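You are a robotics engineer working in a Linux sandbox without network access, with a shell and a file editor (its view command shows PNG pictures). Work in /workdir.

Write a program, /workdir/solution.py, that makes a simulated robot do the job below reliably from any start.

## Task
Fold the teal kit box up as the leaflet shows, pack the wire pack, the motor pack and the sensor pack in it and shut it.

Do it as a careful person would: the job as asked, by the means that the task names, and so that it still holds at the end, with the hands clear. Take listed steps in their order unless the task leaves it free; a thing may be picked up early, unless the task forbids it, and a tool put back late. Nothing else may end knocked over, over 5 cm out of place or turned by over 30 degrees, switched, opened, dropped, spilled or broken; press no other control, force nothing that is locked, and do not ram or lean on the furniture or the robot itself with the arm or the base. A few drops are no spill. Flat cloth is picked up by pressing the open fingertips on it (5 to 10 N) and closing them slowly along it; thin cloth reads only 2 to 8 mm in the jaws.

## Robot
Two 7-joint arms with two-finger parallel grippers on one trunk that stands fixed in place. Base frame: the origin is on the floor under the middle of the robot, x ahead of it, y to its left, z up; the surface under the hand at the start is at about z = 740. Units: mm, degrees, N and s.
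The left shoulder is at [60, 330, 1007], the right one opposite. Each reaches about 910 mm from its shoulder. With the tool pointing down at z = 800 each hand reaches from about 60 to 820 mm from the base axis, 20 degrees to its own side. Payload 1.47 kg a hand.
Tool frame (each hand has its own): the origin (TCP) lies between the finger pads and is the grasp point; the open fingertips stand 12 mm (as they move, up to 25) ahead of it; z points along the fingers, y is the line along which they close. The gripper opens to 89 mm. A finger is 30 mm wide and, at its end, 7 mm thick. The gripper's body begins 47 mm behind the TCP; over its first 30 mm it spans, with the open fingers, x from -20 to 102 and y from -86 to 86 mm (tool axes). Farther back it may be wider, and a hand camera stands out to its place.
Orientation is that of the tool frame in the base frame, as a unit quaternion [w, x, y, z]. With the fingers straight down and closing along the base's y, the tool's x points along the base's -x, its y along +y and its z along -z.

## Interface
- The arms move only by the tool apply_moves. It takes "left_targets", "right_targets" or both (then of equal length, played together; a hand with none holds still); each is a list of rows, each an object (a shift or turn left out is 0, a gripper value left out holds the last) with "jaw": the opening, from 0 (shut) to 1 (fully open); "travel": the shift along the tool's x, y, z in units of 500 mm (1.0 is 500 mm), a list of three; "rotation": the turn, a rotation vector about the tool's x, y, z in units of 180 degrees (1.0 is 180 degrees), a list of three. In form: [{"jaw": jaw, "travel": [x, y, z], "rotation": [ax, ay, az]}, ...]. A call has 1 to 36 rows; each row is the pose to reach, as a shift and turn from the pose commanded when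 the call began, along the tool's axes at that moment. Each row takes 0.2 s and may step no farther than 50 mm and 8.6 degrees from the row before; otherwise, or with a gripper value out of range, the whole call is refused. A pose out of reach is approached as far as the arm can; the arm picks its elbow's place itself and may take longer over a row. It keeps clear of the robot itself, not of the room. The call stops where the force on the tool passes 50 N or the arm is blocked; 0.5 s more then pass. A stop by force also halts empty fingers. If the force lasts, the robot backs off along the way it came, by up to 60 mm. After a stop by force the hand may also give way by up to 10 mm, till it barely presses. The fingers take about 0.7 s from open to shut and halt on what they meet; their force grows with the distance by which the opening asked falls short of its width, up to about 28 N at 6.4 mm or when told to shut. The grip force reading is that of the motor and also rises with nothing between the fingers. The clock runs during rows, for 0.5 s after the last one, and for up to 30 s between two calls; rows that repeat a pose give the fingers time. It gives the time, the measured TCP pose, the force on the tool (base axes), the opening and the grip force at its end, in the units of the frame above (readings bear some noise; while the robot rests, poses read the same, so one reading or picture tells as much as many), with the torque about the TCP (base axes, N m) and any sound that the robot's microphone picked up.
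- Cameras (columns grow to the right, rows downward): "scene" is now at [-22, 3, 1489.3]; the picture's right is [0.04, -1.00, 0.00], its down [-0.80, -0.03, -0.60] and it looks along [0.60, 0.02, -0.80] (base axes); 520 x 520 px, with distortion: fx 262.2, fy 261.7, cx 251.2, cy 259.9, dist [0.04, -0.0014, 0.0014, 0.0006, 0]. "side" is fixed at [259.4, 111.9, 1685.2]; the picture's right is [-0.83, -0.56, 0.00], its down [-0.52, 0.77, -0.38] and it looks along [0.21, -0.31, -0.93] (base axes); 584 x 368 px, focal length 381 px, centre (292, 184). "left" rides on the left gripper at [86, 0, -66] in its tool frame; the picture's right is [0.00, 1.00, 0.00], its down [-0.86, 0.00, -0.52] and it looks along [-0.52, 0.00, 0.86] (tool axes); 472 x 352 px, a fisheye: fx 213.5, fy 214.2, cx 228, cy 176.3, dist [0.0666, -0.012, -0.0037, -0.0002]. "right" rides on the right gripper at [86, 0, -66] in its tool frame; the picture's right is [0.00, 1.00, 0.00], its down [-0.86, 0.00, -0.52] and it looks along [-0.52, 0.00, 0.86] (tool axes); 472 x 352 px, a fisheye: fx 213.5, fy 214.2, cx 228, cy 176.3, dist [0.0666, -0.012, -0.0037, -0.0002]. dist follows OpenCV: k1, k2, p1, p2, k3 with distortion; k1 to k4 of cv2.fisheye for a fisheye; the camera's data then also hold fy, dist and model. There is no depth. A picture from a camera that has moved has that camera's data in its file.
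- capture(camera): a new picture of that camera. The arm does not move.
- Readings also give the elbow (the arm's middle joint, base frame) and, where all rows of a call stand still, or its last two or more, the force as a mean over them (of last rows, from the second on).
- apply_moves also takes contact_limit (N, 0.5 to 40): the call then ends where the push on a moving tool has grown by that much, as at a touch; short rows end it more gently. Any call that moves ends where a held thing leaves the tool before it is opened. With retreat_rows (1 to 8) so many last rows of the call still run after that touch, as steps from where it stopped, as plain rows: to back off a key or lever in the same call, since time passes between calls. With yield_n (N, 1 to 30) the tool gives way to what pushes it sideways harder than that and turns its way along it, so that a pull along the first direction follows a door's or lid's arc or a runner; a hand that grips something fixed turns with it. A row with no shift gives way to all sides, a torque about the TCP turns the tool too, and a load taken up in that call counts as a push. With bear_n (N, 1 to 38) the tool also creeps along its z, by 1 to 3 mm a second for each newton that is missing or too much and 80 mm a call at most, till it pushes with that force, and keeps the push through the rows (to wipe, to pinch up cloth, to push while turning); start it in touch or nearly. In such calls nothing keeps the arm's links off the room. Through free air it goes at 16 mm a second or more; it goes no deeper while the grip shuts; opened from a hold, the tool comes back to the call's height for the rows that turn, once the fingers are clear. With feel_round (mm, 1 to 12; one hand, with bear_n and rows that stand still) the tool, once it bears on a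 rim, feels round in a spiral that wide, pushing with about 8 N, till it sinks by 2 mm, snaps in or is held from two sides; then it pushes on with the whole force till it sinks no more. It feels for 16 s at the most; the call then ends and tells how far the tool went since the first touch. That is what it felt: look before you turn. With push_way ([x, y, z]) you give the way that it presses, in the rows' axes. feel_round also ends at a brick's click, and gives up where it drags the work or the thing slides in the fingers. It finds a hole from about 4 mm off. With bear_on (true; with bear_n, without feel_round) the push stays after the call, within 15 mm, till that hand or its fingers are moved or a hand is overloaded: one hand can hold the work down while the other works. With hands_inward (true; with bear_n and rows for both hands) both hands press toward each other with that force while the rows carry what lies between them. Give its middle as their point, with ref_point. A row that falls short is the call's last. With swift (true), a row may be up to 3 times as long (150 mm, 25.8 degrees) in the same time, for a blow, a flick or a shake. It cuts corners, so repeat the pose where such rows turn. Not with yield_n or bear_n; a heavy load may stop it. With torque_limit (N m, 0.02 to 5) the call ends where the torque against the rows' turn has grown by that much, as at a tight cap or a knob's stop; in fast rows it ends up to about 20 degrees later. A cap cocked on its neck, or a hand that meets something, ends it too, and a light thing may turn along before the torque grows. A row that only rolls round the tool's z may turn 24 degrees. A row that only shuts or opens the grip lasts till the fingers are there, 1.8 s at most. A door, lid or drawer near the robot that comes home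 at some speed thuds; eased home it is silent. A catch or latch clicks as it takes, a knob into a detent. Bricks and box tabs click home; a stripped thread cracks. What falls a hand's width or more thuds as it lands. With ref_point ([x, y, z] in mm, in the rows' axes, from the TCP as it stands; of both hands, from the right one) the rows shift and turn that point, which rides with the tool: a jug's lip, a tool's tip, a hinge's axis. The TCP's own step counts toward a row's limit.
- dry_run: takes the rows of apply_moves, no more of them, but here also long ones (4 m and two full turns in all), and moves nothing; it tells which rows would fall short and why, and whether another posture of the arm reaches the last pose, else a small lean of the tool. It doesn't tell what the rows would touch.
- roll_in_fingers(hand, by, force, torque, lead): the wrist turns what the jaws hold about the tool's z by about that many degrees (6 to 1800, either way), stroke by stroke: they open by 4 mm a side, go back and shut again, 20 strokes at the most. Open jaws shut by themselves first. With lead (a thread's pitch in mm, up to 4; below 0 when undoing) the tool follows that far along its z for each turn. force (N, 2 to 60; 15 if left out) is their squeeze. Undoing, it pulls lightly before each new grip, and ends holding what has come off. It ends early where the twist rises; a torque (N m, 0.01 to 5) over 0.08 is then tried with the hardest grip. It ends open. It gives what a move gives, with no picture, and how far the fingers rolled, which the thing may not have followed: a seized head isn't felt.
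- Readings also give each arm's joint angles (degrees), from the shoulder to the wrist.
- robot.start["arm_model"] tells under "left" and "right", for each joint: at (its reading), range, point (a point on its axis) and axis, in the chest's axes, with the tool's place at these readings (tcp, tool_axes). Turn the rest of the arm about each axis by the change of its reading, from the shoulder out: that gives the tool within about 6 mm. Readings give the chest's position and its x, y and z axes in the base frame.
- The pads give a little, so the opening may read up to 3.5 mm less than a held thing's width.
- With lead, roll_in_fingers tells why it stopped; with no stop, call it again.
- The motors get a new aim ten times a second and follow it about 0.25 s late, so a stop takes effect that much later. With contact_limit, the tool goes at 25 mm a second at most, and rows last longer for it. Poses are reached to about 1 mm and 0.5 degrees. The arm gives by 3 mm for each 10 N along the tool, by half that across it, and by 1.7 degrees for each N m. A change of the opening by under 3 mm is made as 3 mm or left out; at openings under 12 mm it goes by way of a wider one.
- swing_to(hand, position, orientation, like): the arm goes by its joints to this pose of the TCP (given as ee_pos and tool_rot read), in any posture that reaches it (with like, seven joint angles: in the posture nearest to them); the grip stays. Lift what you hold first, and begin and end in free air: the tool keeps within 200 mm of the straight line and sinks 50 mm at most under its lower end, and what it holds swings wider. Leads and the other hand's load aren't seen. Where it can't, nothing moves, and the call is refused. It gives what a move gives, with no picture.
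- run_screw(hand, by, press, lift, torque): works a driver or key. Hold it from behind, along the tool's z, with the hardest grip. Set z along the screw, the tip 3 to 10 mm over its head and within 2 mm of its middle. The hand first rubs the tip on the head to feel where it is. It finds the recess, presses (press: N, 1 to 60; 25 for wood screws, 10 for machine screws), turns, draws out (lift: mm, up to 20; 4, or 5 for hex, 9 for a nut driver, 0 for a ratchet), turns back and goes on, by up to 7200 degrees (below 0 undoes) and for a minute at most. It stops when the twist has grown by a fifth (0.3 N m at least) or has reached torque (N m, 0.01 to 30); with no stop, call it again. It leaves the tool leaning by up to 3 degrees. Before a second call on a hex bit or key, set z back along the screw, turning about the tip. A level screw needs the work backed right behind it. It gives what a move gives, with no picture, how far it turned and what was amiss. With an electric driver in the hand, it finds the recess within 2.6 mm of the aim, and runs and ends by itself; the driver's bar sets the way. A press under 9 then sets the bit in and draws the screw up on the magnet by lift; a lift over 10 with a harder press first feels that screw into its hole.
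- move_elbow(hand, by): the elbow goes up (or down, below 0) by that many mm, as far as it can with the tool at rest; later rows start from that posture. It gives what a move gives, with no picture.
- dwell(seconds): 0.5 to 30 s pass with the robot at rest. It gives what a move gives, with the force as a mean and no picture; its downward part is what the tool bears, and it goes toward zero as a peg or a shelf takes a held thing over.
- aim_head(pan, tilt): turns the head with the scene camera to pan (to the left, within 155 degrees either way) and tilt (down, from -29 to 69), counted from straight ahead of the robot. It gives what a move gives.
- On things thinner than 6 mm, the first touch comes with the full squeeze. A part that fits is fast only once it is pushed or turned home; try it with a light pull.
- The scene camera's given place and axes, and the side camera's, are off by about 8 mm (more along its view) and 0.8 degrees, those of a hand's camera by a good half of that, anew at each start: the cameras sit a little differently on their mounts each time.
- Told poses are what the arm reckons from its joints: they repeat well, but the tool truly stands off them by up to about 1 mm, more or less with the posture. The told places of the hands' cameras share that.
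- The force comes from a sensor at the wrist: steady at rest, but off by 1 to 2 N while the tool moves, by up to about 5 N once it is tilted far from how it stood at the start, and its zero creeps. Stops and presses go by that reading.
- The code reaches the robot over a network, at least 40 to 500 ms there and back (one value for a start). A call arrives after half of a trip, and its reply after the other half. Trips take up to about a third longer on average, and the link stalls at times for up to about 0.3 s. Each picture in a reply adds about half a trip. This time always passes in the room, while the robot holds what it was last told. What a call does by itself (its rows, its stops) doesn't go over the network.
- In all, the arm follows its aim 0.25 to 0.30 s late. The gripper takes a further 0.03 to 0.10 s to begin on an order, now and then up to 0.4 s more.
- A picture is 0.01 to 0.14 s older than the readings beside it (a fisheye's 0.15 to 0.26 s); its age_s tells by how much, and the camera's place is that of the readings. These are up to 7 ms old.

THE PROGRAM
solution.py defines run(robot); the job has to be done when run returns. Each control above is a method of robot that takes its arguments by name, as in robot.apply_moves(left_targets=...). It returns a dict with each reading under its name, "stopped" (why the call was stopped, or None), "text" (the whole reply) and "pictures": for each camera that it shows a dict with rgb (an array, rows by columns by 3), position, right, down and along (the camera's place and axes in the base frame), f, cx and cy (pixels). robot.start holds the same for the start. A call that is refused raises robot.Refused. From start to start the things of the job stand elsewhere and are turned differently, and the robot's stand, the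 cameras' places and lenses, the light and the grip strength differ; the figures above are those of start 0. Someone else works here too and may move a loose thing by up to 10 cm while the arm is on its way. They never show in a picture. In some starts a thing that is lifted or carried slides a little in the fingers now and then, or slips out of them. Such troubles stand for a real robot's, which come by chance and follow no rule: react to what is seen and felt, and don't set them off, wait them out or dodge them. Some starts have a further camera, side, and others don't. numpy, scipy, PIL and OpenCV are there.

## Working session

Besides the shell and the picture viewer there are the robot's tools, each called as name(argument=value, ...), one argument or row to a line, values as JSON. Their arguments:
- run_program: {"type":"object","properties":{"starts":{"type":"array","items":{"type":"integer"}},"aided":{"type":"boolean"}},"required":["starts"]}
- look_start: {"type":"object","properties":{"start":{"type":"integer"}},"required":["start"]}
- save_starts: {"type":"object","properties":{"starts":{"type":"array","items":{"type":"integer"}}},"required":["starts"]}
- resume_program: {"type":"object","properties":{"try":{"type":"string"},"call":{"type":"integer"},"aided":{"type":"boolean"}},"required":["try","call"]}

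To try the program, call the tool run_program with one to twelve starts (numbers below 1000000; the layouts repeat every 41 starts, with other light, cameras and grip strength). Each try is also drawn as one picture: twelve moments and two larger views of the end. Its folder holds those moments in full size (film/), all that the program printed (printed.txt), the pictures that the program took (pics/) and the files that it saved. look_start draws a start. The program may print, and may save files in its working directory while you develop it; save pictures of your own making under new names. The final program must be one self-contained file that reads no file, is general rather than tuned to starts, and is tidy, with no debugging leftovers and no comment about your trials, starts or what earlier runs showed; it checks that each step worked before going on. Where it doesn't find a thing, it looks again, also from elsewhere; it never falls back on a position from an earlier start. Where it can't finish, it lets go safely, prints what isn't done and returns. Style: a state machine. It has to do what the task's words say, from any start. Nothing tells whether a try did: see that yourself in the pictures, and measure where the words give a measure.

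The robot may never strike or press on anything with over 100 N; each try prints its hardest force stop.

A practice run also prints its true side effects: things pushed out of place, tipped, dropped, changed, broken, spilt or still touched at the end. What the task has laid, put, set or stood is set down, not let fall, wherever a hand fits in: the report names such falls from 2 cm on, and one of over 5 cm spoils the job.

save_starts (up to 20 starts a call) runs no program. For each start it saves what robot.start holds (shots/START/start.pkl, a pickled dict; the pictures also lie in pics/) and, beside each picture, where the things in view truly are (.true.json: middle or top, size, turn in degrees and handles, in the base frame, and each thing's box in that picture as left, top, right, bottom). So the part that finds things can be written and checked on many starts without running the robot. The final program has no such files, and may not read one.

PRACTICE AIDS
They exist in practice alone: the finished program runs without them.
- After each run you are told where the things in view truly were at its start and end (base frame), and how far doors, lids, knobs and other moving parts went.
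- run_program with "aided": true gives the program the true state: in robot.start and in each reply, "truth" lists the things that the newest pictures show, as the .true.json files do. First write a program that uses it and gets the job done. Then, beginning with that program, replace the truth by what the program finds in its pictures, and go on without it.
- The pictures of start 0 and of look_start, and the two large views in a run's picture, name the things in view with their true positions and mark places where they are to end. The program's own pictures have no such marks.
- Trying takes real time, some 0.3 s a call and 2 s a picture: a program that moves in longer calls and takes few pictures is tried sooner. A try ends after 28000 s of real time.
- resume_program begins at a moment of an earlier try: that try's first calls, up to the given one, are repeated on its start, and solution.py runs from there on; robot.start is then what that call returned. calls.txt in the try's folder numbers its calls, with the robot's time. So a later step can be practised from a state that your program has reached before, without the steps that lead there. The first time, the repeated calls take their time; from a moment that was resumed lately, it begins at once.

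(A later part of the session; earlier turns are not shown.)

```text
truly, parts that move: teal kit box left back ear turns from 90 (shut) to 0 (open) degrees: 0 at the start, -53.4 to 145.7 on the way, 89.4 at the end; teal kit box left lid wing turns from 90 (shut) to 0 (open) degrees: 0 at the start, 0 to 152.4 on the way, 89.7 at the end; teal kit box left side turns from 90 (shut) to 0 (open) degrees: -0 at the start, -0 to 153.2 on the way, 89.6 at the end; teal kit box back wall turns from 90 (shut) to 0 (open) degrees: -0 at the start, -0.2 to 90.5 on the way, 87.6 at the end; teal kit box lid turns from 90 (shut) to 0 (open) degrees: -0 at the start, -0.1 to 94.2 on the way, 94.2 at the end; teal kit box lid flap turns from 90 (shut) to 0 (open) degrees: 0 at the start, 0 to 110.6 on the way, 85.6 at the end; teal kit box left front ear turns from 90 (shut) to 0 (open) degrees: -0 at the start, -53.4 to 144.5 on the way, 89.6 at the end; teal kit box inner wall turns from 90 (shut) to 0 (open) degrees: -0 at the start, -0 to 109.9 on the way, 87.4 at the end
Setback in pack: the grip on the sensor pack failed
The box is folded, packed and shut.

start 348: the program ran to its end; ended at 1035 s after 513 calls; force stops 0; side effects: none; picture: runs/069_start348/film.png
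truly, at the start (base frame, mm): teal kit box middle [487.0, -168.0, 741.0], turned -170.0 degrees; wire pack middle [357.0, 103.0, 749.0], turned 66.0 degrees; teal kit box inside top [487.0, -170.0, 743.0], turned -170.0 degrees; motor pack middle [658.0, 188.0, 751.0], turned 51.0 degrees; sensor pack middle [564.0, 83.0, 749.0], turned -42.0 degrees; teal kit box right side middle [377.0, -187.0, 741.0], turned to -0.0 degrees (shut 90.0, open 0.0); teal kit box right front ear middle [360.0, -91.0, 741.0], turned to -0.0 degrees (shut 90.0, open 0.0); teal kit box right back ear middle [394.0, -283.0, 741.0], turned to 0.0 degrees (shut 90.0, open 0.0); teal kit box front wall middle [470.0, -72.0, 741.0], turned to -0.0 degrees (shut 90.0, open 0.0); teal kit box back wall middle [504.0, -264.0, 741.0], turned to -0.0 degrees (shut 90.0, open 0.0); teal kit box wall top middle [465.0, -44.0, 741.0], turned to -0.0 degrees (shut 90.0, open 0.0); teal kit box inner wall middle [460.0, -16.0, 741.0], turned to -0.0 degrees (shut 90.0, open 0.0); teal kit box left side middle [598.0, -149.0, 741.0], turned to -0.0 degrees (shut 90.0, open 0.0); teal kit box left front ear middle [581.0, -53.0, 741.0], turned to -0.0 degrees (shut 90.0, open 0.0); teal kit box right lid wing middle [421.0, -375.0, 741.0], turned to 0.0 degrees (shut 90.0, open 0.0); teal kit box left back ear middle [614.0, -244.0, 741.0], turned to 0.0 degrees (shut 90.0, open 0.0)
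truly, at the end (base frame, mm): teal kit box middle [484.0, -4.0, 741.0], turned -179.0 degrees; wire pack middle [437.0, -9.0, 752.0], turned -89.0 degrees; teal kit box inside top [484.0, -6.0, 743.0], turned -179.0 degrees; motor pack middle [483.0, -5.0, 754.0], turned 91.0 degrees; sensor pack middle [532.0, -3.0, 752.0], turned -89.0 degrees; teal kit box wall top middle [482.0, 64.0, 793.0], turned to 84.3 degrees (shut 90.0, open 0.0); teal kit box inner wall middle [482.0, 60.0, 768.0], turned to 95.0 degrees (shut 90.0, open 0.0); teal kit box front wall middle [482.0, 67.0, 767.0], turned to 89.5 degrees (shut 90.0, open 0.0); teal kit box lid flap middle [483.0, 56.0, 766.0], turned to 85.1 degrees (shut 90.0, open 0.0); teal kit box lid middle [484.0, -12.0, 790.0], turned to 94.5 degrees (shut 90.0, open 0.0); teal kit box left front ear middle [540.0, 65.0, 767.0], turned to 89.6 degrees (shut 90.0, open 0.0); teal kit box right front ear middle [425.0, 63.0, 767.0], turned to 89.6 degrees (shut 90.0, open 0.0); teal kit box left lid wing middle [566.0, -8.0, 771.0], turned to 88.9 degrees (shut 90.0, open 0.0); teal kit box right lid wing middle [401.0, -11.0, 771.0], turned to 89.2 degrees (shut 90.0, open 0.0); teal kit box left side middle [570.0, -3.0, 767.0], turned to 89.6 degrees (shut 90.0, open 0.0); teal kit box right side middle [397.0, -6.0, 767.0], turned to 89.6 degrees (shut 90.0, open 0.0)
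truly, parts that move: teal kit box right side turns from 90 (shut) to 0 (open) degrees: -0 at the start, -0 to 146.4 on the way, 89.6 at the end; teal kit box right front ear turns from 90 (shut) to 0 (open) degrees: -0 at the start, -27.9 to 144.6 on the way, 89.6 at the end; teal kit box right back ear turns from 90 (shut) to 0 (open) degrees: 0 at the start, -27.9 to 145.8 on the way, 89.7 at the end; teal kit box front wall turns from 90 (shut) to 0 (open) degrees: -0 at the start, -0.1 to 90.7 on the way, 89.5 at the end; teal kit box back wall turns from 90 (shut) to 0 (open) degrees: -0 at the start, -0.3 to 90.5 on the way, 87.7 at the end; teal kit box wall top turns from 90 (shut) to 0 (open) degrees: -0 at the start, -0 to 140.3 on the way, 84.3 at the end; teal kit box inner wall turns from 90 (shut) to 0 (open) degrees: -0 at the start, -0 to 111.3 on the way, 95 at the end; teal kit box left side turns from 90 (shut) to 0 (open) degrees: -0 at the start, -0 to 151.7 on the way, 89.6 at the end
The box is folded, packed and shut.

start 349: the program ran to its end; ended at 1332 s after 565 calls; force stops 1, the hardest at 50 N; side effects: none; picture: runs/069_start349/film.png
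truly, at the start (base frame, mm): teal kit box middle [377.0, -262.0, 741.0], turned -157.0 degrees; wire pack middle [336.0, 66.0, 749.0], turned -146.0 degrees; teal kit box inside top [378.0, -264.0, 743.0], turned -157.0 degrees; motor pack middle [455.0, 6.0, 751.0], turned 161.0 degrees; sensor pack middle [631.0, 22.0, 749.0], turned -63.0 degrees; teal kit box back wall middle [415.0, -352.0, 741.0], turned to -0.0 degrees (shut 90.0, open 0.0); teal kit box lid middle [450.0, -437.0, 741.0], turned to -0.0 degrees (shut 90.0, open 0.0); teal kit box left front ear middle [443.0, -129.0, 741.0], turned to -0.0 degrees (shut 90.0, open 0.0); teal kit box left back ear middle [518.0, -308.0, 741.0], turned to 0.0 degrees (shut 90.0, open 0.0); teal kit box left lid wing middle [545.0, -401.0, 741.0], turned to 0.0 degrees (shut 90.0, open 0.0); teal kit box right back ear middle [311.0, -394.0, 741.0], turned to 0.0 degrees (shut 90.0, open 0.0); teal kit box right lid wing middle [358.0, -478.0, 741.0], turned to 0.0 degrees (shut 90.0, open 0.0); box leaflet middle [692.0, -347.0, 873.0], turned -90.0 degrees; ceiling light key middle [789.0, -50.0, 1100.0], slid to -0.0 (shut 0.0, open 2.0); teal kit box lid flap middle [484.0, -517.0, 741.0], turned to 0.0 degrees (shut 90.0, open 0.0); teal kit box inner wall middle [318.0, -119.0, 741.0], turned to -0.0 degrees (shut 90.0, open 0.0)
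truly, at the end (base frame, mm): teal kit box middle [417.0, 0.0, 741.0], turned -180.0 degrees; wire pack middle [371.0, 0.0, 752.0], turned -90.0 degrees; teal kit box inside top [417.0, -2.0, 743.0], turned -180.0 degrees; motor pack middle [421.0, 1.0, 754.0], turned -90.0 degrees; sensor pack middle [470.0, 1.0, 752.0], turned -90.0 degrees; teal kit box wall top middle [417.0, 68.0, 793.0], turned to 85.3 degrees (shut 90.0, open 0.0); teal kit box front wall middle [417.0, 72.0, 767.0], turned to 89.5 degrees (shut 90.0, open 0.0); teal kit box inner wall middle [417.0, 65.0, 768.0], turned to 93.8 degrees (shut 90.0, open 0.0); teal kit box lid flap middle [417.0, 60.0, 766.0], turned to 85.3 degrees (shut 90.0, open 0.0); teal kit box lid middle [417.0, -7.0, 790.0], turned to 94.5 degrees (shut 90.0, open 0.0); teal kit box left front ear middle [474.0, 68.0, 767.0], turned to 89.6 degrees (shut 90.0, open 0.0); teal kit box right front ear middle [359.0, 68.0, 767.0], turned to 89.6 degrees (shut 90.0, open 0.0); teal kit box left lid wing middle [499.0, -5.0, 771.0], turned to 89.5 degrees (shut 90.0, open 0.0); teal kit box right lid wing middle [335.0, -5.0, 771.0], turned to 89.4 degrees (shut 90.0, open 0.0); teal kit box left side middle [504.0, 0.0, 767.0], turned to 89.6 degrees (shut 90.0, open 0.0); teal kit box right side middle [330.0, 0.0, 767.0], turned to 89.6 degrees (shut 90.0, open 0.0)
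truly, parts that move: teal kit box back wall turns from 90 (shut) to 0 (open) degrees: -0 at the start, -4.2 to 90.5 on the way, 87.7 at the end; teal kit box lid turns from 90 (shut) to 0 (open) degrees: -0 at the start, -0.8 to 94.5 on the way, 94.5 at the end; teal kit box left front ear turns from 90 (shut) to 0 (open) degrees: -0 at the start, -34.1 to 150.9 on the way, 89.6 at the end; teal kit box left back ear turns from 90 (shut) to 0 (open) degrees: 0 at the start, -34 to 145.4 on the way, 89.6 at the end; teal kit box left lid wing turns from 90 (shut) to 0 (open) degrees: 0 at the start, 0 to 151.8 on the way, 89.5 at the end; teal kit box right back ear turns from 90 (shut) to 0 (open) degrees: 0 at the start, -36.1 to 145.1 on the way, 89.6 at the end; teal kit box right lid wing turns from 90 (shut) to 0 (open) degrees: 0 at the start, 0 to 157.4 on the way, 89.4 at the end; ceiling light key slides from 0 (shut) to 2 (open) mm: -0 at the start, -0 to -0 on the way, -0 at the end
Setback in turn_ears: stopped in row 22 (right hand): the force on the tool passed its limit at 50 N (the readings are from after the stop); the commanded pose is now the measured one
The box is folded, packed and shut.

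start 351: the program ran to its end; ended at 1110 s after 547 calls; force stops 0; side effects: none; picture: runs/069_start351/film.png
truly, at the start (base frame, mm): teal kit box middle [457.0, -245.0, 741.0], turned -178.0 degrees; wire pack middle [650.0, 82.0, 749.0], turned -64.0 degrees; teal kit box inside top [457.0, -246.0, 743.0], turned -178.0 degrees; motor pack middle [400.0, 55.0, 751.0], turned 17.0 degrees; sensor pack middle [496.0, 21.0, 749.0], turned 11.0 degrees; teal kit box right side middle [345.0, -248.0, 741.0], turned to -0.0 degrees (shut 90.0, open 0.0); teal kit box right back ear middle [348.0, -344.0, 741.0], turned to 0.0 degrees (shut 90.0, open 0.0); teal kit box right front ear middle [342.0, -150.0, 741.0], turned to -0.0 degrees (shut 90.0, open 0.0); teal kit box front wall middle [454.0, -147.0, 741.0], turned to -0.0 degrees (shut 90.0, open 0.0); teal kit box back wall middle [460.0, -342.0, 741.0], turned to -0.0 degrees (shut 90.0, open 0.0); teal kit box inner wall middle [453.0, -90.0, 741.0], turned to -0.0 degrees (shut 90.0, open 0.0); teal kit box wall top middle [454.0, -118.0, 741.0], turned to -0.0 degrees (shut 90.0, open 0.0); teal kit box left side middle [569.0, -242.0, 741.0], turned to -0.0 degrees (shut 90.0, open 0.0); teal kit box right lid wing middle [361.0, -440.0, 741.0], turned to 0.0 degrees (shut 90.0, open 0.0); teal kit box lid middle [462.0, -434.0, 741.0], turned to -0.0 degrees (shut 90.0, open 0.0); teal kit box left back ear middle [572.0, -338.0, 741.0], turned to 0.0 degrees (shut 90.0, open 0.0)
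truly, at the end (base frame, mm): teal kit box middle [451.0, 4.0, 741.0], turned -180.0 degrees; wire pack middle [405.0, 3.0, 752.0], turned -90.0 degrees; teal kit box inside top [451.0, 2.0, 743.0], turned -180.0 degrees; motor pack middle [452.0, 4.0, 754.0], turned 90.0 degrees; sensor pack middle [500.0, 3.0, 752.0], turned 90.0 degrees; teal kit box wall top middle [451.0, 72.0, 793.0], turned to 82.0 degrees (shut 90.0, open 0.0); teal kit box inner wall middle [451.0, 69.0, 768.0], turned to 97.2 degrees (shut 90.0, open 0.0); teal kit box front wall middle [450.0, 76.0, 767.0], turned to 89.5 degrees (shut 90.0, open 0.0); teal kit box lid flap middle [451.0, 64.0, 766.0], turned to 85.2 degrees (shut 90.0, open 0.0); teal kit box lid middle [451.0, -3.0, 790.0], turned to 94.5 degrees (shut 90.0, open 0.0); teal kit box left front ear middle [508.0, 72.0, 767.0], turned to 89.6 degrees (shut 90.0, open 0.0); teal kit box right front ear middle [393.0, 72.0, 767.0], turned to 89.6 degrees (shut 90.0, open 0.0); teal kit box left lid wing middle [533.0, -1.0, 771.0], turned to 89.4 degrees (shut 90.0, open 0.0); teal kit box right lid wing middle [368.0, -1.0, 771.0], turned to 88.6 degrees (shut 90.0, open 0.0); teal kit box left side middle [537.0, 4.0, 767.0], turned to 89.6 degrees (shut 90.0, open 0.0); teal kit box right side middle [364.0, 3.0, 767.0], turned to 89.6 degrees (shut 90.0, open 0.0)
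truly, parts that move: teal kit box right side turns from 90 (shut) to 0 (open) degrees: -0 at the start, -0 to 146.9 on the way, 89.6 at the end; teal kit box right back ear turns from 90 (shut) to 0 (open) degrees: 0 at the start, -28.4 to 151.5 on the way, 89.5 at the end; teal kit box right front ear turns from 90 (shut) to 0 (open) degrees: -0 at the start, -28.5 to 143.9 on the way, 89.6 at the end; teal kit box front wall turns from 90 (shut) to 0 (open) degrees: -0 at the start, -0.1 to 90.5 on the way, 89.5 at the end; teal kit box back wall turns from 90 (shut) to 0 (open) degrees: -0 at the start, -0.9 to 90.5 on the way, 87.7 at the end; teal kit box inner wall turns from 90 (shut) to 0 (open) degrees: -0 at the start, -0.1 to 107.8 on the way, 97.2 at the end; teal kit box wall top turns from 90 (shut) to 0 (open) degrees: -0 at the start, -0 to 140.4 on the way, 82 at the end; teal kit box left side turns from 90 (shut) to 0 (open) degrees: -0 at the start, -0 to 150.7 on the way, 89.6 at the end
Setback in pack: a finger landed on the wire pack
The box is folded, packed and shut.

start 359: the program ran to its end; ended at 1205 s after 561 calls; force stops 0; side effects: none; picture: runs/069_start359/film.png
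truly, at the start (base frame, mm): teal kit box middle [480.0, -242.0, 741.0], turned -179.0 degrees; wire pack middle [390.0, 42.0, 749.0], turned -38.0 degrees; teal kit box inside top [480.0, -243.0, 743.0], turned -179.0 degrees; motor pack middle [526.0, 11.0, 751.0], turned -130.0 degrees; sensor pack middle [680.0, 5.0, 749.0], turned -11.0 degrees; teal kit box right side middle [368.0, -243.0, 741.0], turned to -0.0 degrees (shut 90.0, open 0.0); teal kit box right back ear middle [369.0, -340.0, 741.0], turned to 0.0 degrees (shut 90.0, open 0.0); teal kit box right front ear middle [366.0, -146.0, 741.0], turned to -0.0 degrees (shut 90.0, open 0.0); teal kit box back wall middle [481.0, -339.0, 741.0], turned to -0.0 degrees (shut 90.0, open 0.0); teal kit box inner wall middle [477.0, -87.0, 741.0], turned to -0.0 degrees (shut 90.0, open 0.0); teal kit box front wall middle [478.0, -144.0, 741.0], turned to -0.0 degrees (shut 90.0, open 0.0); teal kit box right lid wing middle [382.0, -436.0, 741.0], turned to 0.0 degrees (shut 90.0, open 0.0); teal kit box wall top middle [478.0, -115.0, 741.0], turned to -0.0 degrees (shut 90.0, open 0.0); teal kit box lid middle [483.0, -431.0, 741.0], turned to -0.0 degrees (shut 90.0, open 0.0); teal kit box left side middle [592.0, -240.0, 741.0], turned to -0.0 degrees (shut 90.0, open 0.0); teal kit box left back ear middle [593.0, -336.0, 741.0], turned to 0.0 degrees (shut 90.0, open 0.0)
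truly, at the end (base frame, mm): teal kit box middle [462.0, 1.0, 741.0], turned -179.0 degrees; wire pack middle [415.0, -2.0, 752.0], turned 91.0 degrees; teal kit box inside top [462.0, -1.0, 743.0], turned -179.0 degrees; motor pack middle [461.0, -1.0, 754.0], turned -89.0 degrees; sensor pack middle [510.0, 1.0, 752.0], turned 91.0 degrees; teal kit box wall top middle [460.0, 70.0, 792.0], turned to 90.8 degrees (shut 90.0, open 0.0); teal kit box front wall middle [460.0, 73.0, 767.0], turned to 89.4 degrees (shut 90.0, open 0.0); teal kit box inner wall middle [460.0, 66.0, 767.0], turned to 88.4 degrees (shut 90.0, open 0.0); teal kit box lid middle [462.0, -6.0, 790.0], turned to 94.3 degrees (shut 90.0, open 0.0); teal kit box lid flap middle [460.0, 61.0, 767.0], turned to 85.4 degrees (shut 90.0, open 0.0); teal kit box left front ear middle [518.0, 71.0, 767.0], turned to 89.6 degrees (shut 90.0, open 0.0); teal kit box right front ear middle [403.0, 68.0, 767.0], turned to 89.6 degrees (shut 90.0, open 0.0); teal kit box left lid wing middle [544.0, -2.0, 771.0], turned to 88.9 degrees (shut 90.0, open 0.0); teal kit box right lid wing middle [380.0, -6.0, 771.0], turned to 89.1 degrees (shut 90.0, open 0.0); teal kit box left side middle [549.0, 3.0, 767.0], turned to 89.6 degrees (shut 90.0, open 0.0); teal kit box right side middle [375.0, -1.0, 767.0], turned to 89.6 degrees (shut 90.0, open 0.0)
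truly, parts that move: teal kit box right side turns from 90 (shut) to 0 (open) degrees: -0 at the start, -0 to 146.7 on the way, 89.6 at the end; teal kit box right back ear turns from 90 (shut) to 0 (open) degrees: 0 at the start, -27.9 to 144.3 on the way, 89.5 at the end; teal kit box right front ear turns from 90 (shut) to 0 (open) degrees: -0 at the start, -27.9 to 144.3 on the way, 89.6 at the end; teal kit box back wall turns from 90 (shut) to 0 (open) degrees: -0 at the start, -0.3 to 90.5 on the way, 87.6 at the end; teal kit box inner wall turns from 90 (shut) to 0 (open) degrees: -0 at the start, -0 to 111.5 on the way, 88.4 at the end; teal kit box front wall turns from 90 (shut) to 0 (open) degrees: -0 at the start, -0.1 to 90.6 on the way, 89.4 at the end; teal kit box right lid wing turns from 90 (shut) to 0 (open) degrees: 0 at the start, 0 to 150.8 on the way, 89.1 at the end; teal kit box wall top turns from 90 (shut) to 0 (open) degrees: -0 at the start, -0 to 141.4 on the way, 90.8 at the end
Setback in pack: the grip on the wire pack failed
The box is folded, packed and shut.

start 362: the program ran to its end; ended at 1212 s after 585 calls; force stops 0; side effects: none; picture: runs/069_start362/film.png
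truly, at the start (base frame, mm): teal kit box middle [411.0, -163.0, 741.0], turned -179.0 degrees; wire pack middle [402.0, 91.0, 749.0], turned 172.0 degrees; teal kit box inside top [411.0, -164.0, 743.0], turned -179.0 degrees; motor pack middle [512.0, 66.0, 751.0], turned 158.0 degrees; sensor pack middle [593.0, -17.0, 749.0], turned -18.0 degrees; teal kit box inner wall middle [409.0, -8.0, 741.0], turned to -0.0 degrees (shut 90.0, open 0.0); teal kit box wall top middle [409.0, -36.0, 741.0], turned to -0.0 degrees (shut 90.0, open 0.0); teal kit box front wall middle [410.0, -65.0, 741.0], turned to -0.0 degrees (shut 90.0, open 0.0); teal kit box left front ear middle [522.0, -64.0, 741.0], turned to -0.0 degrees (shut 90.0, open 0.0); teal kit box back wall middle [412.0, -260.0, 741.0], turned to -0.0 degrees (shut 90.0, open 0.0); teal kit box right back ear middle [300.0, -261.0, 741.0], turned to 0.0 degrees (shut 90.0, open 0.0); teal kit box right side middle [299.0, -164.0, 741.0], turned to -0.0 degrees (shut 90.0, open 0.0); teal kit box left back ear middle [524.0, -258.0, 741.0], turned to 0.0 degrees (shut 90.0, open 0.0); teal kit box right front ear middle [298.0, -67.0, 741.0], turned to -0.0 degrees (shut 90.0, open 0.0); teal kit box left side middle [523.0, -161.0, 741.0], turned to -0.0 degrees (shut 90.0, open 0.0); teal kit box lid middle [414.0, -352.0, 741.0], turned to -0.0 degrees (shut 90.0, open 0.0)
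truly, at the end (base frame, mm): teal kit box middle [426.0, -10.0, 741.0], turned -180.0 degrees; wire pack middle [380.0, -7.0, 752.0], turned 91.0 degrees; teal kit box inside top [426.0, -11.0, 743.0], turned -180.0 degrees; motor pack middle [424.0, -9.0, 754.0], turned -90.0 degrees; sensor pack middle [474.0, -9.0, 752.0], turned 90.0 degrees; teal kit box wall top middle [425.0, 59.0, 792.0], turned to 92.3 degrees (shut 90.0, open 0.0); teal kit box front wall middle [425.0, 62.0, 767.0], turned to 89.5 degrees (shut 90.0, open 0.0); teal kit box inner wall middle [425.0, 55.0, 767.0], turned to 86.9 degrees (shut 90.0, open 0.0); teal kit box lid middle [426.0, -17.0, 790.0], turned to 94.8 degrees (shut 90.0, open 0.0); teal kit box lid flap middle [425.0, 51.0, 766.0], turned to 84.9 degrees (shut 90.0, open 0.0); teal kit box left front ear middle [482.0, 59.0, 767.0], turned to 89.6 degrees (shut 90.0, open 0.0); teal kit box right front ear middle [368.0, 58.0, 767.0], turned to 89.6 degrees (shut 90.0, open 0.0); teal kit box left lid wing middle [508.0, -14.0, 770.0], turned to 88.2 degrees (shut 90.0, open 0.0); teal kit box right lid wing middle [343.0, -15.0, 770.0], turned to 88.3 degrees (shut 90.0, open 0.0); teal kit box left side middle [512.0, -9.0, 767.0], turned to 89.7 degrees (shut 90.0, open 0.0); teal kit box right side middle [339.0, -10.0, 767.0], turned to 89.7 degrees (shut 90.0, open 0.0)
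truly, parts that move: teal kit box inner wall turns from 90 (shut) to 0 (open) degrees: -0 at the start, -0 to 109.2 on the way, 86.9 at the end; teal kit box wall top turns from 90 (shut) to 0 (open) degrees: -0 at the start, -0 to 142.3 on the way, 92.3 at the end; teal kit box front wall turns from 90 (shut) to 0 (open) degrees: -0 at the start, -0.1 to 90.6 on the way, 89.5 at the end; teal kit box left front ear turns from 90 (shut) to 0 (open) degrees: -0 at the start, -35.6 to 145 on the way, 89.6 at the end; teal kit box back wall turns from 90 (shut) to 0 (open) degrees: -0 at the start, -3.9 to 90.5 on the way, 87.7 at the end; teal kit box right back ear turns from 90 (shut) to 0 (open) degrees: 0 at the start, -33.2 to 144.7 on the way, 89.5 at the end; teal kit box right side turns from 90 (shut) to 0 (open) degrees: -0 at the start, -0 to 148 on the way, 89.7 at the end; teal kit box left back ear turns from 90 (shut) to 0 (open) degrees: 0 at the start, -35.6 to 146 on the way, 89.5 at the end
Setback in pack: the grip on the motor pack failed
The box is folded, packed and shut.

start 328: the program ran to its end; ended at 1138 s after 542 calls; force stops 0; side effects: none; picture: runs/069_start328/film.png
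truly, at the start (base frame, mm): teal kit box middle [406.0, -171.0, 741.0], turned 178.0 degrees; wire pack middle [482.0, 66.0, 749.0], turned -66.0 degrees; teal kit box inside top [406.0, -173.0, 743.0], turned 178.0 degrees; motor pack middle [600.0, 105.0, 751.0], turned 123.0 degrees; sensor pack middle [630.0, 4.0, 749.0], turned 116.0 degrees; teal kit box back wall middle [403.0, -269.0, 741.0], turned to -0.0 degrees (shut 90.0, open 0.0); teal kit box inner wall middle [410.0, -17.0, 741.0], turned to -0.0 degrees (shut 90.0, open 0.0); teal kit box right back ear middle [291.0, -265.0, 741.0], turned to 0.0 degrees (shut 90.0, open 0.0); teal kit box wall top middle [409.0, -45.0, 741.0], turned to -0.0 degrees (shut 90.0, open 0.0); teal kit box lid middle [400.0, -361.0, 741.0], turned to -0.0 degrees (shut 90.0, open 0.0); teal kit box left back ear middle [515.0, -271.0, 741.0], turned to 0.0 degrees (shut 90.0, open 0.0); teal kit box right side middle [294.0, -168.0, 741.0], turned to -0.0 degrees (shut 90.0, open 0.0); teal kit box left side middle [518.0, -175.0, 741.0], turned to -0.0 degrees (shut 90.0, open 0.0); teal kit box right lid wing middle [299.0, -361.0, 741.0], turned to 0.0 degrees (shut 90.0, open 0.0); teal kit box left lid wing middle [502.0, -367.0, 741.0], turned to 0.0 degrees (shut 90.0, open 0.0); teal kit box front wall middle [409.0, -74.0, 741.0], turned to -0.0 degrees (shut 90.0, open 0.0)
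truly, at the end (base frame, mm): teal kit box middle [460.0, -1.0, 742.0], turned -180.0 degrees; wire pack middle [414.0, 0.0, 752.0], turned -89.0 degrees; teal kit box inside top [460.0, -3.0, 743.0], turned -180.0 degrees; motor pack middle [458.0, 1.0, 754.0], turned 91.0 degrees; sensor pack middle [508.0, -1.0, 752.0], turned 91.0 degrees; teal kit box wall top middle [459.0, 68.0, 792.0], turned to 95.0 degrees (shut 90.0, open 0.0); teal kit box front wall middle [459.0, 71.0, 767.0], turned to 89.5 degrees (shut 90.0, open 0.0); teal kit box inner wall middle [459.0, 64.0, 767.0], turned to 84.2 degrees (shut 90.0, open 0.0); teal kit box lid middle [460.0, -8.0, 789.0], turned to 95.1 degrees (shut 90.0, open 0.0); teal kit box lid flap middle [459.0, 59.0, 765.0], turned to 84.5 degrees (shut 90.0, open 0.0); teal kit box left front ear middle [517.0, 68.0, 767.0], turned to 89.6 degrees (shut 90.0, open 0.0); teal kit box right front ear middle [402.0, 67.0, 767.0], turned to 89.6 degrees (shut 90.0, open 0.0); teal kit box left lid wing middle [542.0, -5.0, 770.0], turned to 88.0 degrees (shut 90.0, open 0.0); teal kit box left side middle [546.0, -1.0, 767.0], turned to 89.8 degrees (shut 90.0, open 0.0); teal kit box right side middle [373.0, -1.0, 767.0], turned to 89.8 degrees (shut 90.0, open 0.0); teal kit box back wall middle [460.0, -73.0, 767.0], turned to 87.7 degrees (shut 90.0, open 0.0)
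truly, parts that move: teal kit box back wall turns from 90 (shut) to 0 (open) degrees: -0 at the start, -0.7 to 90.5 on the way, 87.7 at the end; teal kit box inner wall turns from 90 (shut) to 0 (open) degrees: -0 at the start, -0 to 109.7 on the way, 84.2 at the end; teal kit box right back ear turns from 90 (shut) to 0 (open) degrees: 0 at the start, -44 to 145.2 on the way, 89.5 at the end; teal kit box wall top turns from 90 (shut) to 0 (open) degrees: -0 at the start, -0 to 142.4 on the way, 95 at the end; teal kit box lid turns from 90 (shut) to 0 (open) degrees: -0 at the start, -0.2 to 95.1 on the way, 95.1 at the end; teal kit box left back ear turns from 90 (shut) to 0 (open) degrees: 0 at the start, -28.4 to 151.6 on the way, 89.5 at the end; teal kit box right side turns from 90 (shut) to 0 (open) degrees: -0 at the start, -0 to 150.5 on the way, 89.8 at the end; teal kit box left side turns from 90 (shut) to 0 (open) degrees: -0 at the start, -0 to 146.9 on the way, 89.8 at the end
Setback in fold_sides: the grip on the wire pack failed
The box is folded, packed and shut.

start 335: the program ran to its end; ended at 1270 s after 551 calls; force stops 0; side effects: none; picture: runs/069_start335/film.png
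truly, at the start (base frame, mm): teal kit box middle [366.0, -111.0, 741.0], turned 166.0 degrees; wire pack middle [467.0, 187.0, 749.0], turned 131.0 degrees; teal kit box inside top [366.0, -112.0, 743.0], turned 166.0 degrees; motor pack middle [567.0, 102.0, 751.0], turned 170.0 degrees; sensor pack middle [415.0, 94.0, 749.0], turned -172.0 degrees; teal kit box left side middle [475.0, -137.0, 741.0], turned to -0.0 degrees (shut 90.0, open 0.0); box leaflet middle [630.0, -253.0, 873.0], turned -95.0 degrees; teal kit box left front ear middle [498.0, -42.0, 741.0], turned to -0.0 degrees (shut 90.0, open 0.0); teal kit box left back ear middle [452.0, -231.0, 741.0], turned to 0.0 degrees (shut 90.0, open 0.0); teal kit box inner wall middle [403.0, 40.0, 741.0], turned to -0.0 degrees (shut 90.0, open 0.0); teal kit box front wall middle [389.0, -16.0, 741.0], turned to -0.0 degrees (shut 90.0, open 0.0); teal kit box back wall middle [343.0, -205.0, 741.0], turned to -0.0 degrees (shut 90.0, open 0.0); teal kit box wall top middle [396.0, 12.0, 741.0], turned to -0.0 degrees (shut 90.0, open 0.0); teal kit box right side middle [257.0, -84.0, 741.0], turned to -0.0 degrees (shut 90.0, open 0.0); teal kit box left lid wing middle [419.0, -321.0, 741.0], turned to 0.0 degrees (shut 90.0, open 0.0); ceiling light key middle [739.0, 50.0, 1100.0], slid to -0.0 (shut 0.0, open 2.0)
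truly, at the end (base frame, mm): teal kit box middle [392.0, -107.0, 741.0], turned 179.0 degrees; wire pack middle [346.0, -108.0, 752.0], turned 89.0 degrees; teal kit box inside top [392.0, -109.0, 743.0], turned 179.0 degrees; motor pack middle [392.0, -107.0, 754.0], turned 89.0 degrees; sensor pack middle [442.0, -108.0, 752.0], turned -90.0 degrees; teal kit box wall top middle [393.0, -39.0, 793.0], turned to 88.8 degrees (shut 90.0, open 0.0); teal kit box front wall middle [393.0, -36.0, 767.0], turned to 89.4 degrees (shut 90.0, open 0.0); teal kit box inner wall middle [393.0, -43.0, 768.0], turned to 90.4 degrees (shut 90.0, open 0.0); teal kit box lid flap middle [393.0, -47.0, 768.0], turned to 85.7 degrees (shut 90.0, open 0.0); teal kit box lid middle [392.0, -114.0, 791.0], turned to 94.0 degrees (shut 90.0, open 0.0); teal kit box left front ear middle [450.0, -40.0, 767.0], turned to 89.6 degrees (shut 90.0, open 0.0); teal kit box right front ear middle [336.0, -38.0, 767.0], turned to 89.6 degrees (shut 90.0, open 0.0); teal kit box left lid wing middle [474.0, -113.0, 771.0], turned to 89.9 degrees (shut 90.0, open 0.0); teal kit box right lid wing middle [310.0, -111.0, 771.0], turned to 89.4 degrees (shut 90.0, open 0.0); teal kit box left side middle [479.0, -108.0, 767.0], turned to 89.6 degrees (shut 90.0, open 0.0); teal kit box right side middle [305.0, -106.0, 767.0], turned to 89.6 degrees (shut 90.0, open 0.0)
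truly, parts that move: teal kit box left side turns from 90 (shut) to 0 (open) degrees: -0 at the start, -0 to 149.2 on the way, 89.6 at the end; teal kit box left front ear turns from 90 (shut) to 0 (open) degrees: -0 at the start, -38.3 to 146.4 on the way, 89.6 at the end; teal kit box left back ear turns from 90 (shut) to 0 (open) degrees: 0 at the start, -38.3 to 145.1 on the way, 89.4 at the end; teal kit box inner wall turns from 90 (shut) to 0 (open) degrees: -0 at the start, -0.1 to 105.7 on the way, 90.4 at the end; teal kit box front wall turns from 90 (shut) to 0 (open) degrees: -0 at the start, -0.1 to 90.5 on the way, 89.4 at the end; teal kit box back wall turns from 90 (shut) to 0 (open) degrees: -0 at the start, -0.4 to 90.5 on the way, 87.6 at the end; teal kit box wall top turns from 90 (shut) to 0 (open) degrees: -0 at the start, -0 to 141.8 on the way, 88.8 at the end; teal kit box right side turns from 90 (shut) to 0 (open) degrees: -0 at the start, -0 to 146.8 on the way, 89.6 at the end
The box is folded, packed and shut.

start 342: the program ran to its end; ended at 1250 s after 556 calls; force stops 0; side effects: none; picture: runs/069_start342/film.png
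truly, at the start (base frame, mm): teal kit box middle [476.0, -121.0, 741.0], turned 158.0 degrees; wire pack middle [676.0, 63.0, 749.0], turned 92.0 degrees; teal kit box inside top [475.0, -123.0, 743.0], turned 158.0 degrees; motor pack middle [550.0, 111.0, 751.0], turned 179.0 degrees; sensor pack middle [407.0, 85.0, 749.0], turned 157.0 degrees; teal kit box right side middle [372.0, -80.0, 741.0], turned to -0.0 degrees (shut 90.0, open 0.0); teal kit box right back ear middle [336.0, -170.0, 741.0], turned to 0.0 degrees (shut 90.0, open 0.0); teal kit box back wall middle [440.0, -212.0, 741.0], turned to -0.0 degrees (shut 90.0, open 0.0); teal kit box right front ear middle [408.0, 11.0, 741.0], turned to -0.0 degrees (shut 90.0, open 0.0); teal kit box right lid wing middle [311.0, -263.0, 741.0], turned to 0.0 degrees (shut 90.0, open 0.0); teal kit box front wall middle [512.0, -31.0, 741.0], turned to -0.0 degrees (shut 90.0, open 0.0); teal kit box inner wall middle [533.0, 22.0, 741.0], turned to -0.0 degrees (shut 90.0, open 0.0); teal kit box wall top middle [522.0, -4.0, 741.0], turned to -0.0 degrees (shut 90.0, open 0.0); teal kit box lid middle [406.0, -297.0, 741.0], turned to -0.0 degrees (shut 90.0, open 0.0); teal kit box left side middle [580.0, -163.0, 741.0], turned to -0.0 degrees (shut 90.0, open 0.0); teal kit box left back ear middle [544.0, -253.0, 741.0], turned to 0.0 degrees (shut 90.0, open 0.0)
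truly, at the end (base frame, mm): teal kit box middle [450.0, 16.0, 741.0], turned -179.0 degrees; wire pack middle [404.0, 11.0, 752.0], turned -88.0 degrees; teal kit box inside top [450.0, 14.0, 743.0], turned -179.0 degrees; motor pack middle [450.0, 13.0, 754.0], turned -89.0 degrees; sensor pack middle [501.0, 15.0, 752.0], turned -88.0 degrees; teal kit box wall top middle [448.0, 85.0, 793.0], turned to 87.0 degrees (shut 90.0, open 0.0); teal kit box front wall middle [448.0, 88.0, 767.0], turned to 89.4 degrees (shut 90.0, open 0.0); teal kit box inner wall middle [448.0, 81.0, 768.0], turned to 92.2 degrees (shut 90.0, open 0.0); teal kit box lid flap middle [448.0, 76.0, 767.0], turned to 85.4 degrees (shut 90.0, open 0.0); teal kit box lid middle [450.0, 9.0, 790.0], turned to 94.3 degrees (shut 90.0, open 0.0); teal kit box left front ear middle [505.0, 86.0, 767.0], turned to 89.6 degrees (shut 90.0, open 0.0); teal kit box right front ear middle [391.0, 83.0, 767.0], turned to 89.6 degrees (shut 90.0, open 0.0); teal kit box left lid wing middle [532.0, 14.0, 771.0], turned to 90.4 degrees (shut 90.0, open 0.0); teal kit box right lid wing middle [368.0, 9.0, 771.0], turned to 89.4 degrees (shut 90.0, open 0.0); teal kit box left side middle [536.0, 18.0, 767.0], turned to 89.6 degrees (shut 90.0, open 0.0); teal kit box right side middle [363.0, 14.0, 767.0], turned to 89.6 degrees (shut 90.0, open 0.0)
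truly, parts that move: teal kit box right side turns from 90 (shut) to 0 (open) degrees: -0 at the start, -0 to 152.1 on the way, 89.6 at the end; teal kit box right back ear turns from 90 (shut) to 0 (open) degrees: 0 at the start, -49.9 to 145.1 on the way, 89.5 at the end; teal kit box back wall turns from 90 (shut) to 0 (open) degrees: -0 at the start, -0.2 to 90.5 on the way, 87.6 at the end; teal kit box right front ear turns from 90 (shut) to 0 (open) degrees: -0 at the start, -49.9 to 144.5 on the way, 89.6 at the end; teal kit box right lid wing turns from 90 (shut) to 0 (open) degrees: 0 at the start, 0 to 151.7 on the way, 89.4 at the end; teal kit box front wall turns from 90 (shut) to 0 (open) degrees: -0 at the start, -0.2 to 90.7 on the way, 89.4 at the end; teal kit box inner wall turns from 90 (shut) to 0 (open) degrees: -0 at the start, -0 to 109.6 on the way, 92.2 at the end; teal kit box wall top turns from 90 (shut) to 0 (open) degrees: -0 at the start, -0 to 141.5 on the way, 87 at the end
The box is folded, packed and shut.

start 353: the program ran to its end; ended at 1015 s after 494 calls; force stops 0; side effects: none; picture: runs/069_start353/film.png
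truly, at the start (base frame, mm): teal kit box middle [394.0, -64.0, 741.0], turned 165.0 degrees; wire pack middle [370.0, 211.0, 749.0], turned -67.0 degrees; teal kit box inside top [393.0, -66.0, 743.0], turned 165.0 degrees; motor pack middle [546.0, 156.0, 751.0], turned -9.0 degrees; sensor pack middle [483.0, 241.0, 749.0], turned -142.0 degrees; teal kit box left side middle [502.0, -93.0, 741.0], turned to -0.0 degrees (shut 90.0, open 0.0); teal kit box left front ear middle [527.0, 2.0, 741.0], turned to -0.0 degrees (shut 90.0, open 0.0); box leaflet middle [689.0, -175.0, 873.0], turned -90.0 degrees; teal kit box left back ear middle [478.0, -186.0, 741.0], turned to 0.0 degrees (shut 90.0, open 0.0); teal kit box front wall middle [419.0, 30.0, 741.0], turned to -0.0 degrees (shut 90.0, open 0.0); teal kit box wall top middle [426.0, 58.0, 741.0], turned to -0.0 degrees (shut 90.0, open 0.0); teal kit box back wall middle [369.0, -158.0, 741.0], turned to -0.0 degrees (shut 90.0, open 0.0); teal kit box inner wall middle [433.0, 85.0, 741.0], turned to -0.0 degrees (shut 90.0, open 0.0); teal kit box left lid wing middle [443.0, -276.0, 741.0], turned to 0.0 degrees (shut 90.0, open 0.0); teal kit box right side middle [285.0, -36.0, 741.0], turned to -0.0 degrees (shut 90.0, open 0.0); teal kit box right front ear middle [310.0, 59.0, 741.0], turned to -0.0 degrees (shut 90.0, open 0.0)
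truly, at the end (base frame, mm): teal kit box middle [410.0, -4.0, 741.0], turned -180.0 degrees; wire pack middle [363.0, -3.0, 752.0], turned -90.0 degrees; teal kit box inside top [410.0, -6.0, 743.0], turned -180.0 degrees; motor pack middle [409.0, -4.0, 754.0], turned 91.0 degrees; sensor pack middle [459.0, -4.0, 752.0], turned -90.0 degrees; teal kit box wall top middle [410.0, 64.0, 792.0], turned to 94.9 degrees (shut 90.0, open 0.0); teal kit box front wall middle [410.0, 68.0, 767.0], turned to 89.5 degrees (shut 90.0, open 0.0); teal kit box inner wall middle [410.0, 60.0, 767.0], turned to 84.3 degrees (shut 90.0, open 0.0); teal kit box lid middle [410.0, -11.0, 789.0], turned to 95.1 degrees (shut 90.0, open 0.0); teal kit box lid flap middle [410.0, 56.0, 765.0], turned to 84.5 degrees (shut 90.0, open 0.0); teal kit box right front ear middle [353.0, 64.0, 767.0], turned to 89.6 degrees (shut 90.0, open 0.0); teal kit box left front ear middle [467.0, 64.0, 767.0], turned to 89.6 degrees (shut 90.0, open 0.0); teal kit box right lid wing middle [328.0, -9.0, 770.0], turned to 89.4 degrees (shut 90.0, open 0.0); teal kit box left lid wing middle [492.0, -9.0, 770.0], turned to 89.8 degrees (shut 90.0, open 0.0); teal kit box right side middle [323.0, -5.0, 767.0], turned to 89.8 degrees (shut 90.0, open 0.0); teal kit box left side middle [497.0, -4.0, 767.0], turned to 89.8 degrees (shut 90.0, open 0.0)
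truly, parts that move: teal kit box left side turns from 90 (shut) to 0 (open) degrees: -0 at the start, -0 to 153 on the way, 89.8 at the end; teal kit box left front ear turns from 90 (shut) to 0 (open) degrees: -0 at the start, -52.6 to 145.8 on the way, 89.6 at the end; teal kit box left back ear turns from 90 (shut) to 0 (open) degrees: 0 at the start, -52.5 to 145.5 on the way, 89.5 at the end; teal kit box front wall turns from 90 (shut) to 0 (open) degrees: -0 at the start, -0.1 to 90.7 on the way, 89.5 at the end; teal kit box wall top turns from 90 (shut) to 0 (open) degrees: -0 at the start, -0 to 143.8 on the way, 94.9 at the end; teal kit box back wall turns from 90 (shut) to 0 (open) degrees: -0 at the start, -0.3 to 90.5 on the way, 87.7 at the end; teal kit box inner wall turns from 90 (shut) to 0 (open) degrees: -0 at the start, -0 to 110.3 on the way, 84.3 at the end; teal kit box left lid wing turns from 90 (shut) to 0 (open) degrees: 0 at the start, 0 to 152.3 on the way, 89.8 at the end
The box is folded, packed and shut.
```

```bash
cd /workdir && md5sum solution.py && python3 - <<'EOF'
from PIL import Image, ImageDraw
import glob
starts=[332,339,341,348,349,351,359,362,328,335,342,353]
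W=Image.new('RGB',(4*295,3*220))
for i,s in enumerate(starts):
    f=sorted(glob.glob(f'runs/069_start{s}/pics/*_left.png'))[-1]
    im=Image.open(f).convert('RGB').resize((295,220)); ImageDraw.Draw(im).text((4,4),str(s),fill=(255,255,0))
    W.paste(im,((i%4)*295,(i//4)*220))
W.save('/tmp/ends.png')
EOF
grep -n "aim_head" runs/069_start349/calls.txt; n=$(grep "aim_head" runs/069_start349/calls.txt | tail -1 | cut -d' ' -f1); sed -n "$((n-32)),$((n+1))p" runs/069_start349/calls.txt | tr '\n' ';'; echo; ls runs/069_start349/pics/*.png | xargs -n1 basename | tr '\n' ' ' | cut -c1-900; grep -n "def twist_ear" -A26 solution.py; grep -n "def hold_flat" -A10 solution.py
```

```text
cc91f55d3523b9e3f482e91cf6f29b61  solution.py
5:5 13.8 s aim_head
210:210 514.3 s aim_head
178 424.4 s apply_moves;179 427.3 s dwell;180 431.6 s apply_moves;181 433.3 s apply_moves;182 434.9 s apply_moves;183 439.2 s apply_moves;184 439.6 s capture;185 440.2 s capture;186 446.9 s apply_moves;187 451.2 s apply_moves;188 452.6 s apply_moves;189 455.1 s apply_moves;190 457.1 s apply_moves;191 459.2 s apply_moves;192 459.6 s capture;193 463.4 s apply_moves;194 465.9 s apply_moves;195 471.8 s apply_moves;196 474.7 s dwell;197 479.0 s apply_moves;198 484.3 s apply_moves;199 484.7 s capture;200 488.4 s apply_moves;201 491.2 s apply_moves;202 496.9 s apply_moves;203 498.8 s apply_moves;204 501.0 s apply_moves;205 503.3 s apply_moves;206 505.3 s apply_moves;207 508.9 s apply_moves;208 511.3 s swing_to;209 512.8 s swing_to;210 514.3 s aim_head;211 514.7 s capture;
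000_left.png 000_right.png 000_scene.png 000_side.png 008_scene.png 010_right.png 014_right.png 017_right.png 019_right.png 034_left.png 038_left.png 041_left.png 043_left.png 057_left.png 058_right.png 075_left.png 107_left.png 108_right.png 110_right.png 124_left.png 125_right.png 127_left.png 140_left.png 141_right.png 143_right.png 151_left.png 152_right.png 170_right.png 194_left.png 195_right.png 204_right.png 212_right.png 222_left.png 223_right.png 231_left.png 239_left.png 252_scene.png 254_left.png 255_right.png 262_left.png 286_left.png 287_right.png 305_left.png 306_right.png 313_left.png 360_left.png 361_right.png 363_right.png 376_left.png 377_right.png 380_left.png 392_left.png 393_right.png 395_left.png 407_left.png 408_right.png 410_right.png 417_left.png 418_right.png 432_left.png 458_left.png 459_right.png 473_left.png 485_left.png 486_right.png 502_right.png 526_left.
1394:    def twist_ear(self, hand, side, end):
1395-        """Straddles the ear with the fingers and swings it round its upright crease."""
1396-        sx, sy, name = SIDES[side], ENDS[end], f"{side} {end} ear"
1397-        start = self.box.angles[name] if self.box.angles[name] > 20 else 0
1398-
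1399-        def at(angle, z=36, opening=7):
1400-            way = vec(-sx * sind(angle), sy * cosd(angle), 0)
1401-            hinge = vec(sx * np.interp(angle, [90, 140], [87, 83]), 68 * sy, z)
1402-            return self.box.frame.pose(hinge + way * 42, DOWN, -sx * way, opening)
1403-
1404-        self.arms.travel({hand: at(start - 12, 100, 60)})
1405-        self.glance(hand)
1406-        need(not self.arms.bumps(hand, at(start - 12, 36, 60)), f"a finger landed on the {name}")
1407-        self.expect({name: 82, f"{side} side": 85})
1408-        self.arms.move(hand, at(start, 36, 30), at(start), rest=2)
1409-        self.arms.move(hand, *map(at, np.linspace(start, 152, 12)[1:]), step=15)
1410-        self.arms.wait(2)
1411-        self.arms.move(hand, at(130), at(110), at(85), at(78, 36, 20), at(78, 100, 20), step=20)
1412-
1413-    def hold_flat(self, hand, x, y):
1414-        """Holds the flat card down with the fingers apart, so that it can't turn."""
1415-        spot = self.box.frame.pose((x, y, CARD), DOWN, EX, 75)
1416-        self.arms.travel({hand: spot.shifted(UP * 90), other(hand): self.lookout(other(hand))})
1417-        self.arms.press(hand, spot, 25)
1418-
1419-    def hold_floor(self):
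1420-        """The right hand holds the floor down, leaning clear of the left hand's work on the front."""
1413:    def hold_flat(self, hand, x, y):
1414-        """Holds the flat card down with the fingers apart, so that it can't turn."""
1415-        spot = self.box.frame.pose((x, y, CARD), DOWN, EX, 75)
1416-        self.arms.travel({hand: spot.shifted(UP * 90), other(hand): self.lookout(other(hand))})
1417-        self.arms.press(hand, spot, 25)
1418-
1419-    def hold_floor(self):
1420-        """The right hand holds the floor down, leaning clear of the left hand's work on the front."""
1421-        spot = self.box.frame.pose((0, -40, CARD + 7 * sind(20)), leaning(-EY, 20), EX, 0)
1422-        self.arms.travel({"right": spot.shifted(UP * 90), "left": self.box.frame.pose((0, 160, 130), DOWN, EX, 45)})
1423-        self.arms.press("right", spot, 36)
```

View /tmp/ends.png

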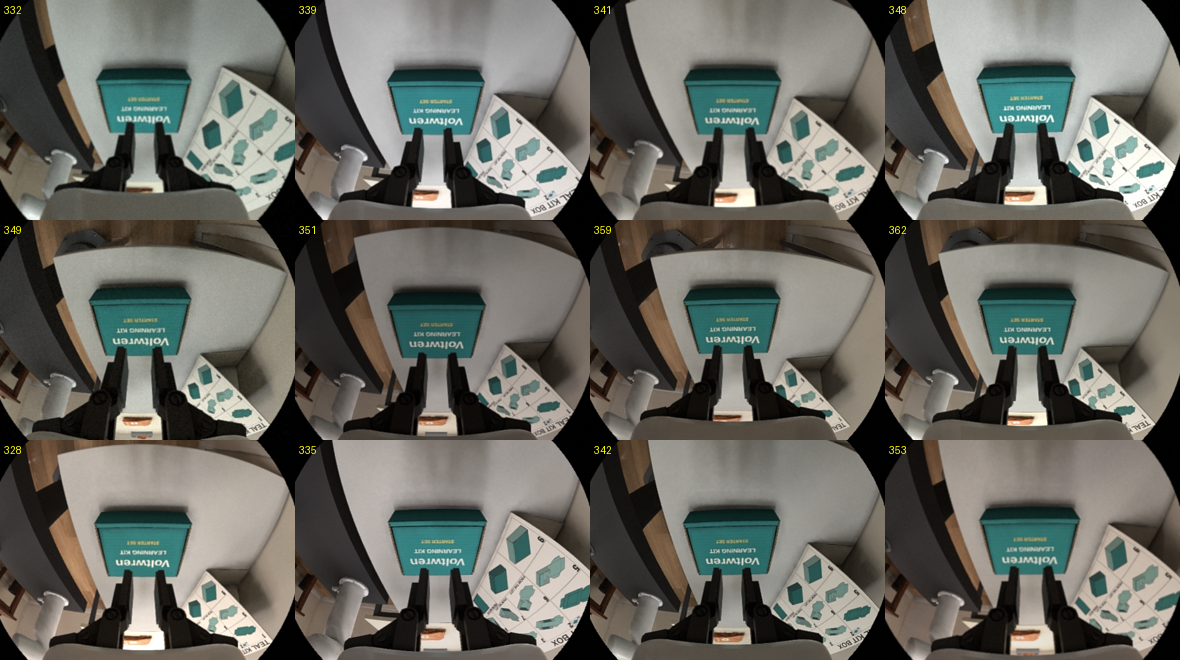

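```bash
cd /workdir && cat > solution.py <<'EOF'
def run(robot):
    print(robot.start["text"][:1500])
    for c in ("scene", "side", "left", "right"):
        try:
            robot.capture(camera=c)
        except Exception as e:
            print(c, e)
EOF
```

```text
(no output)
```

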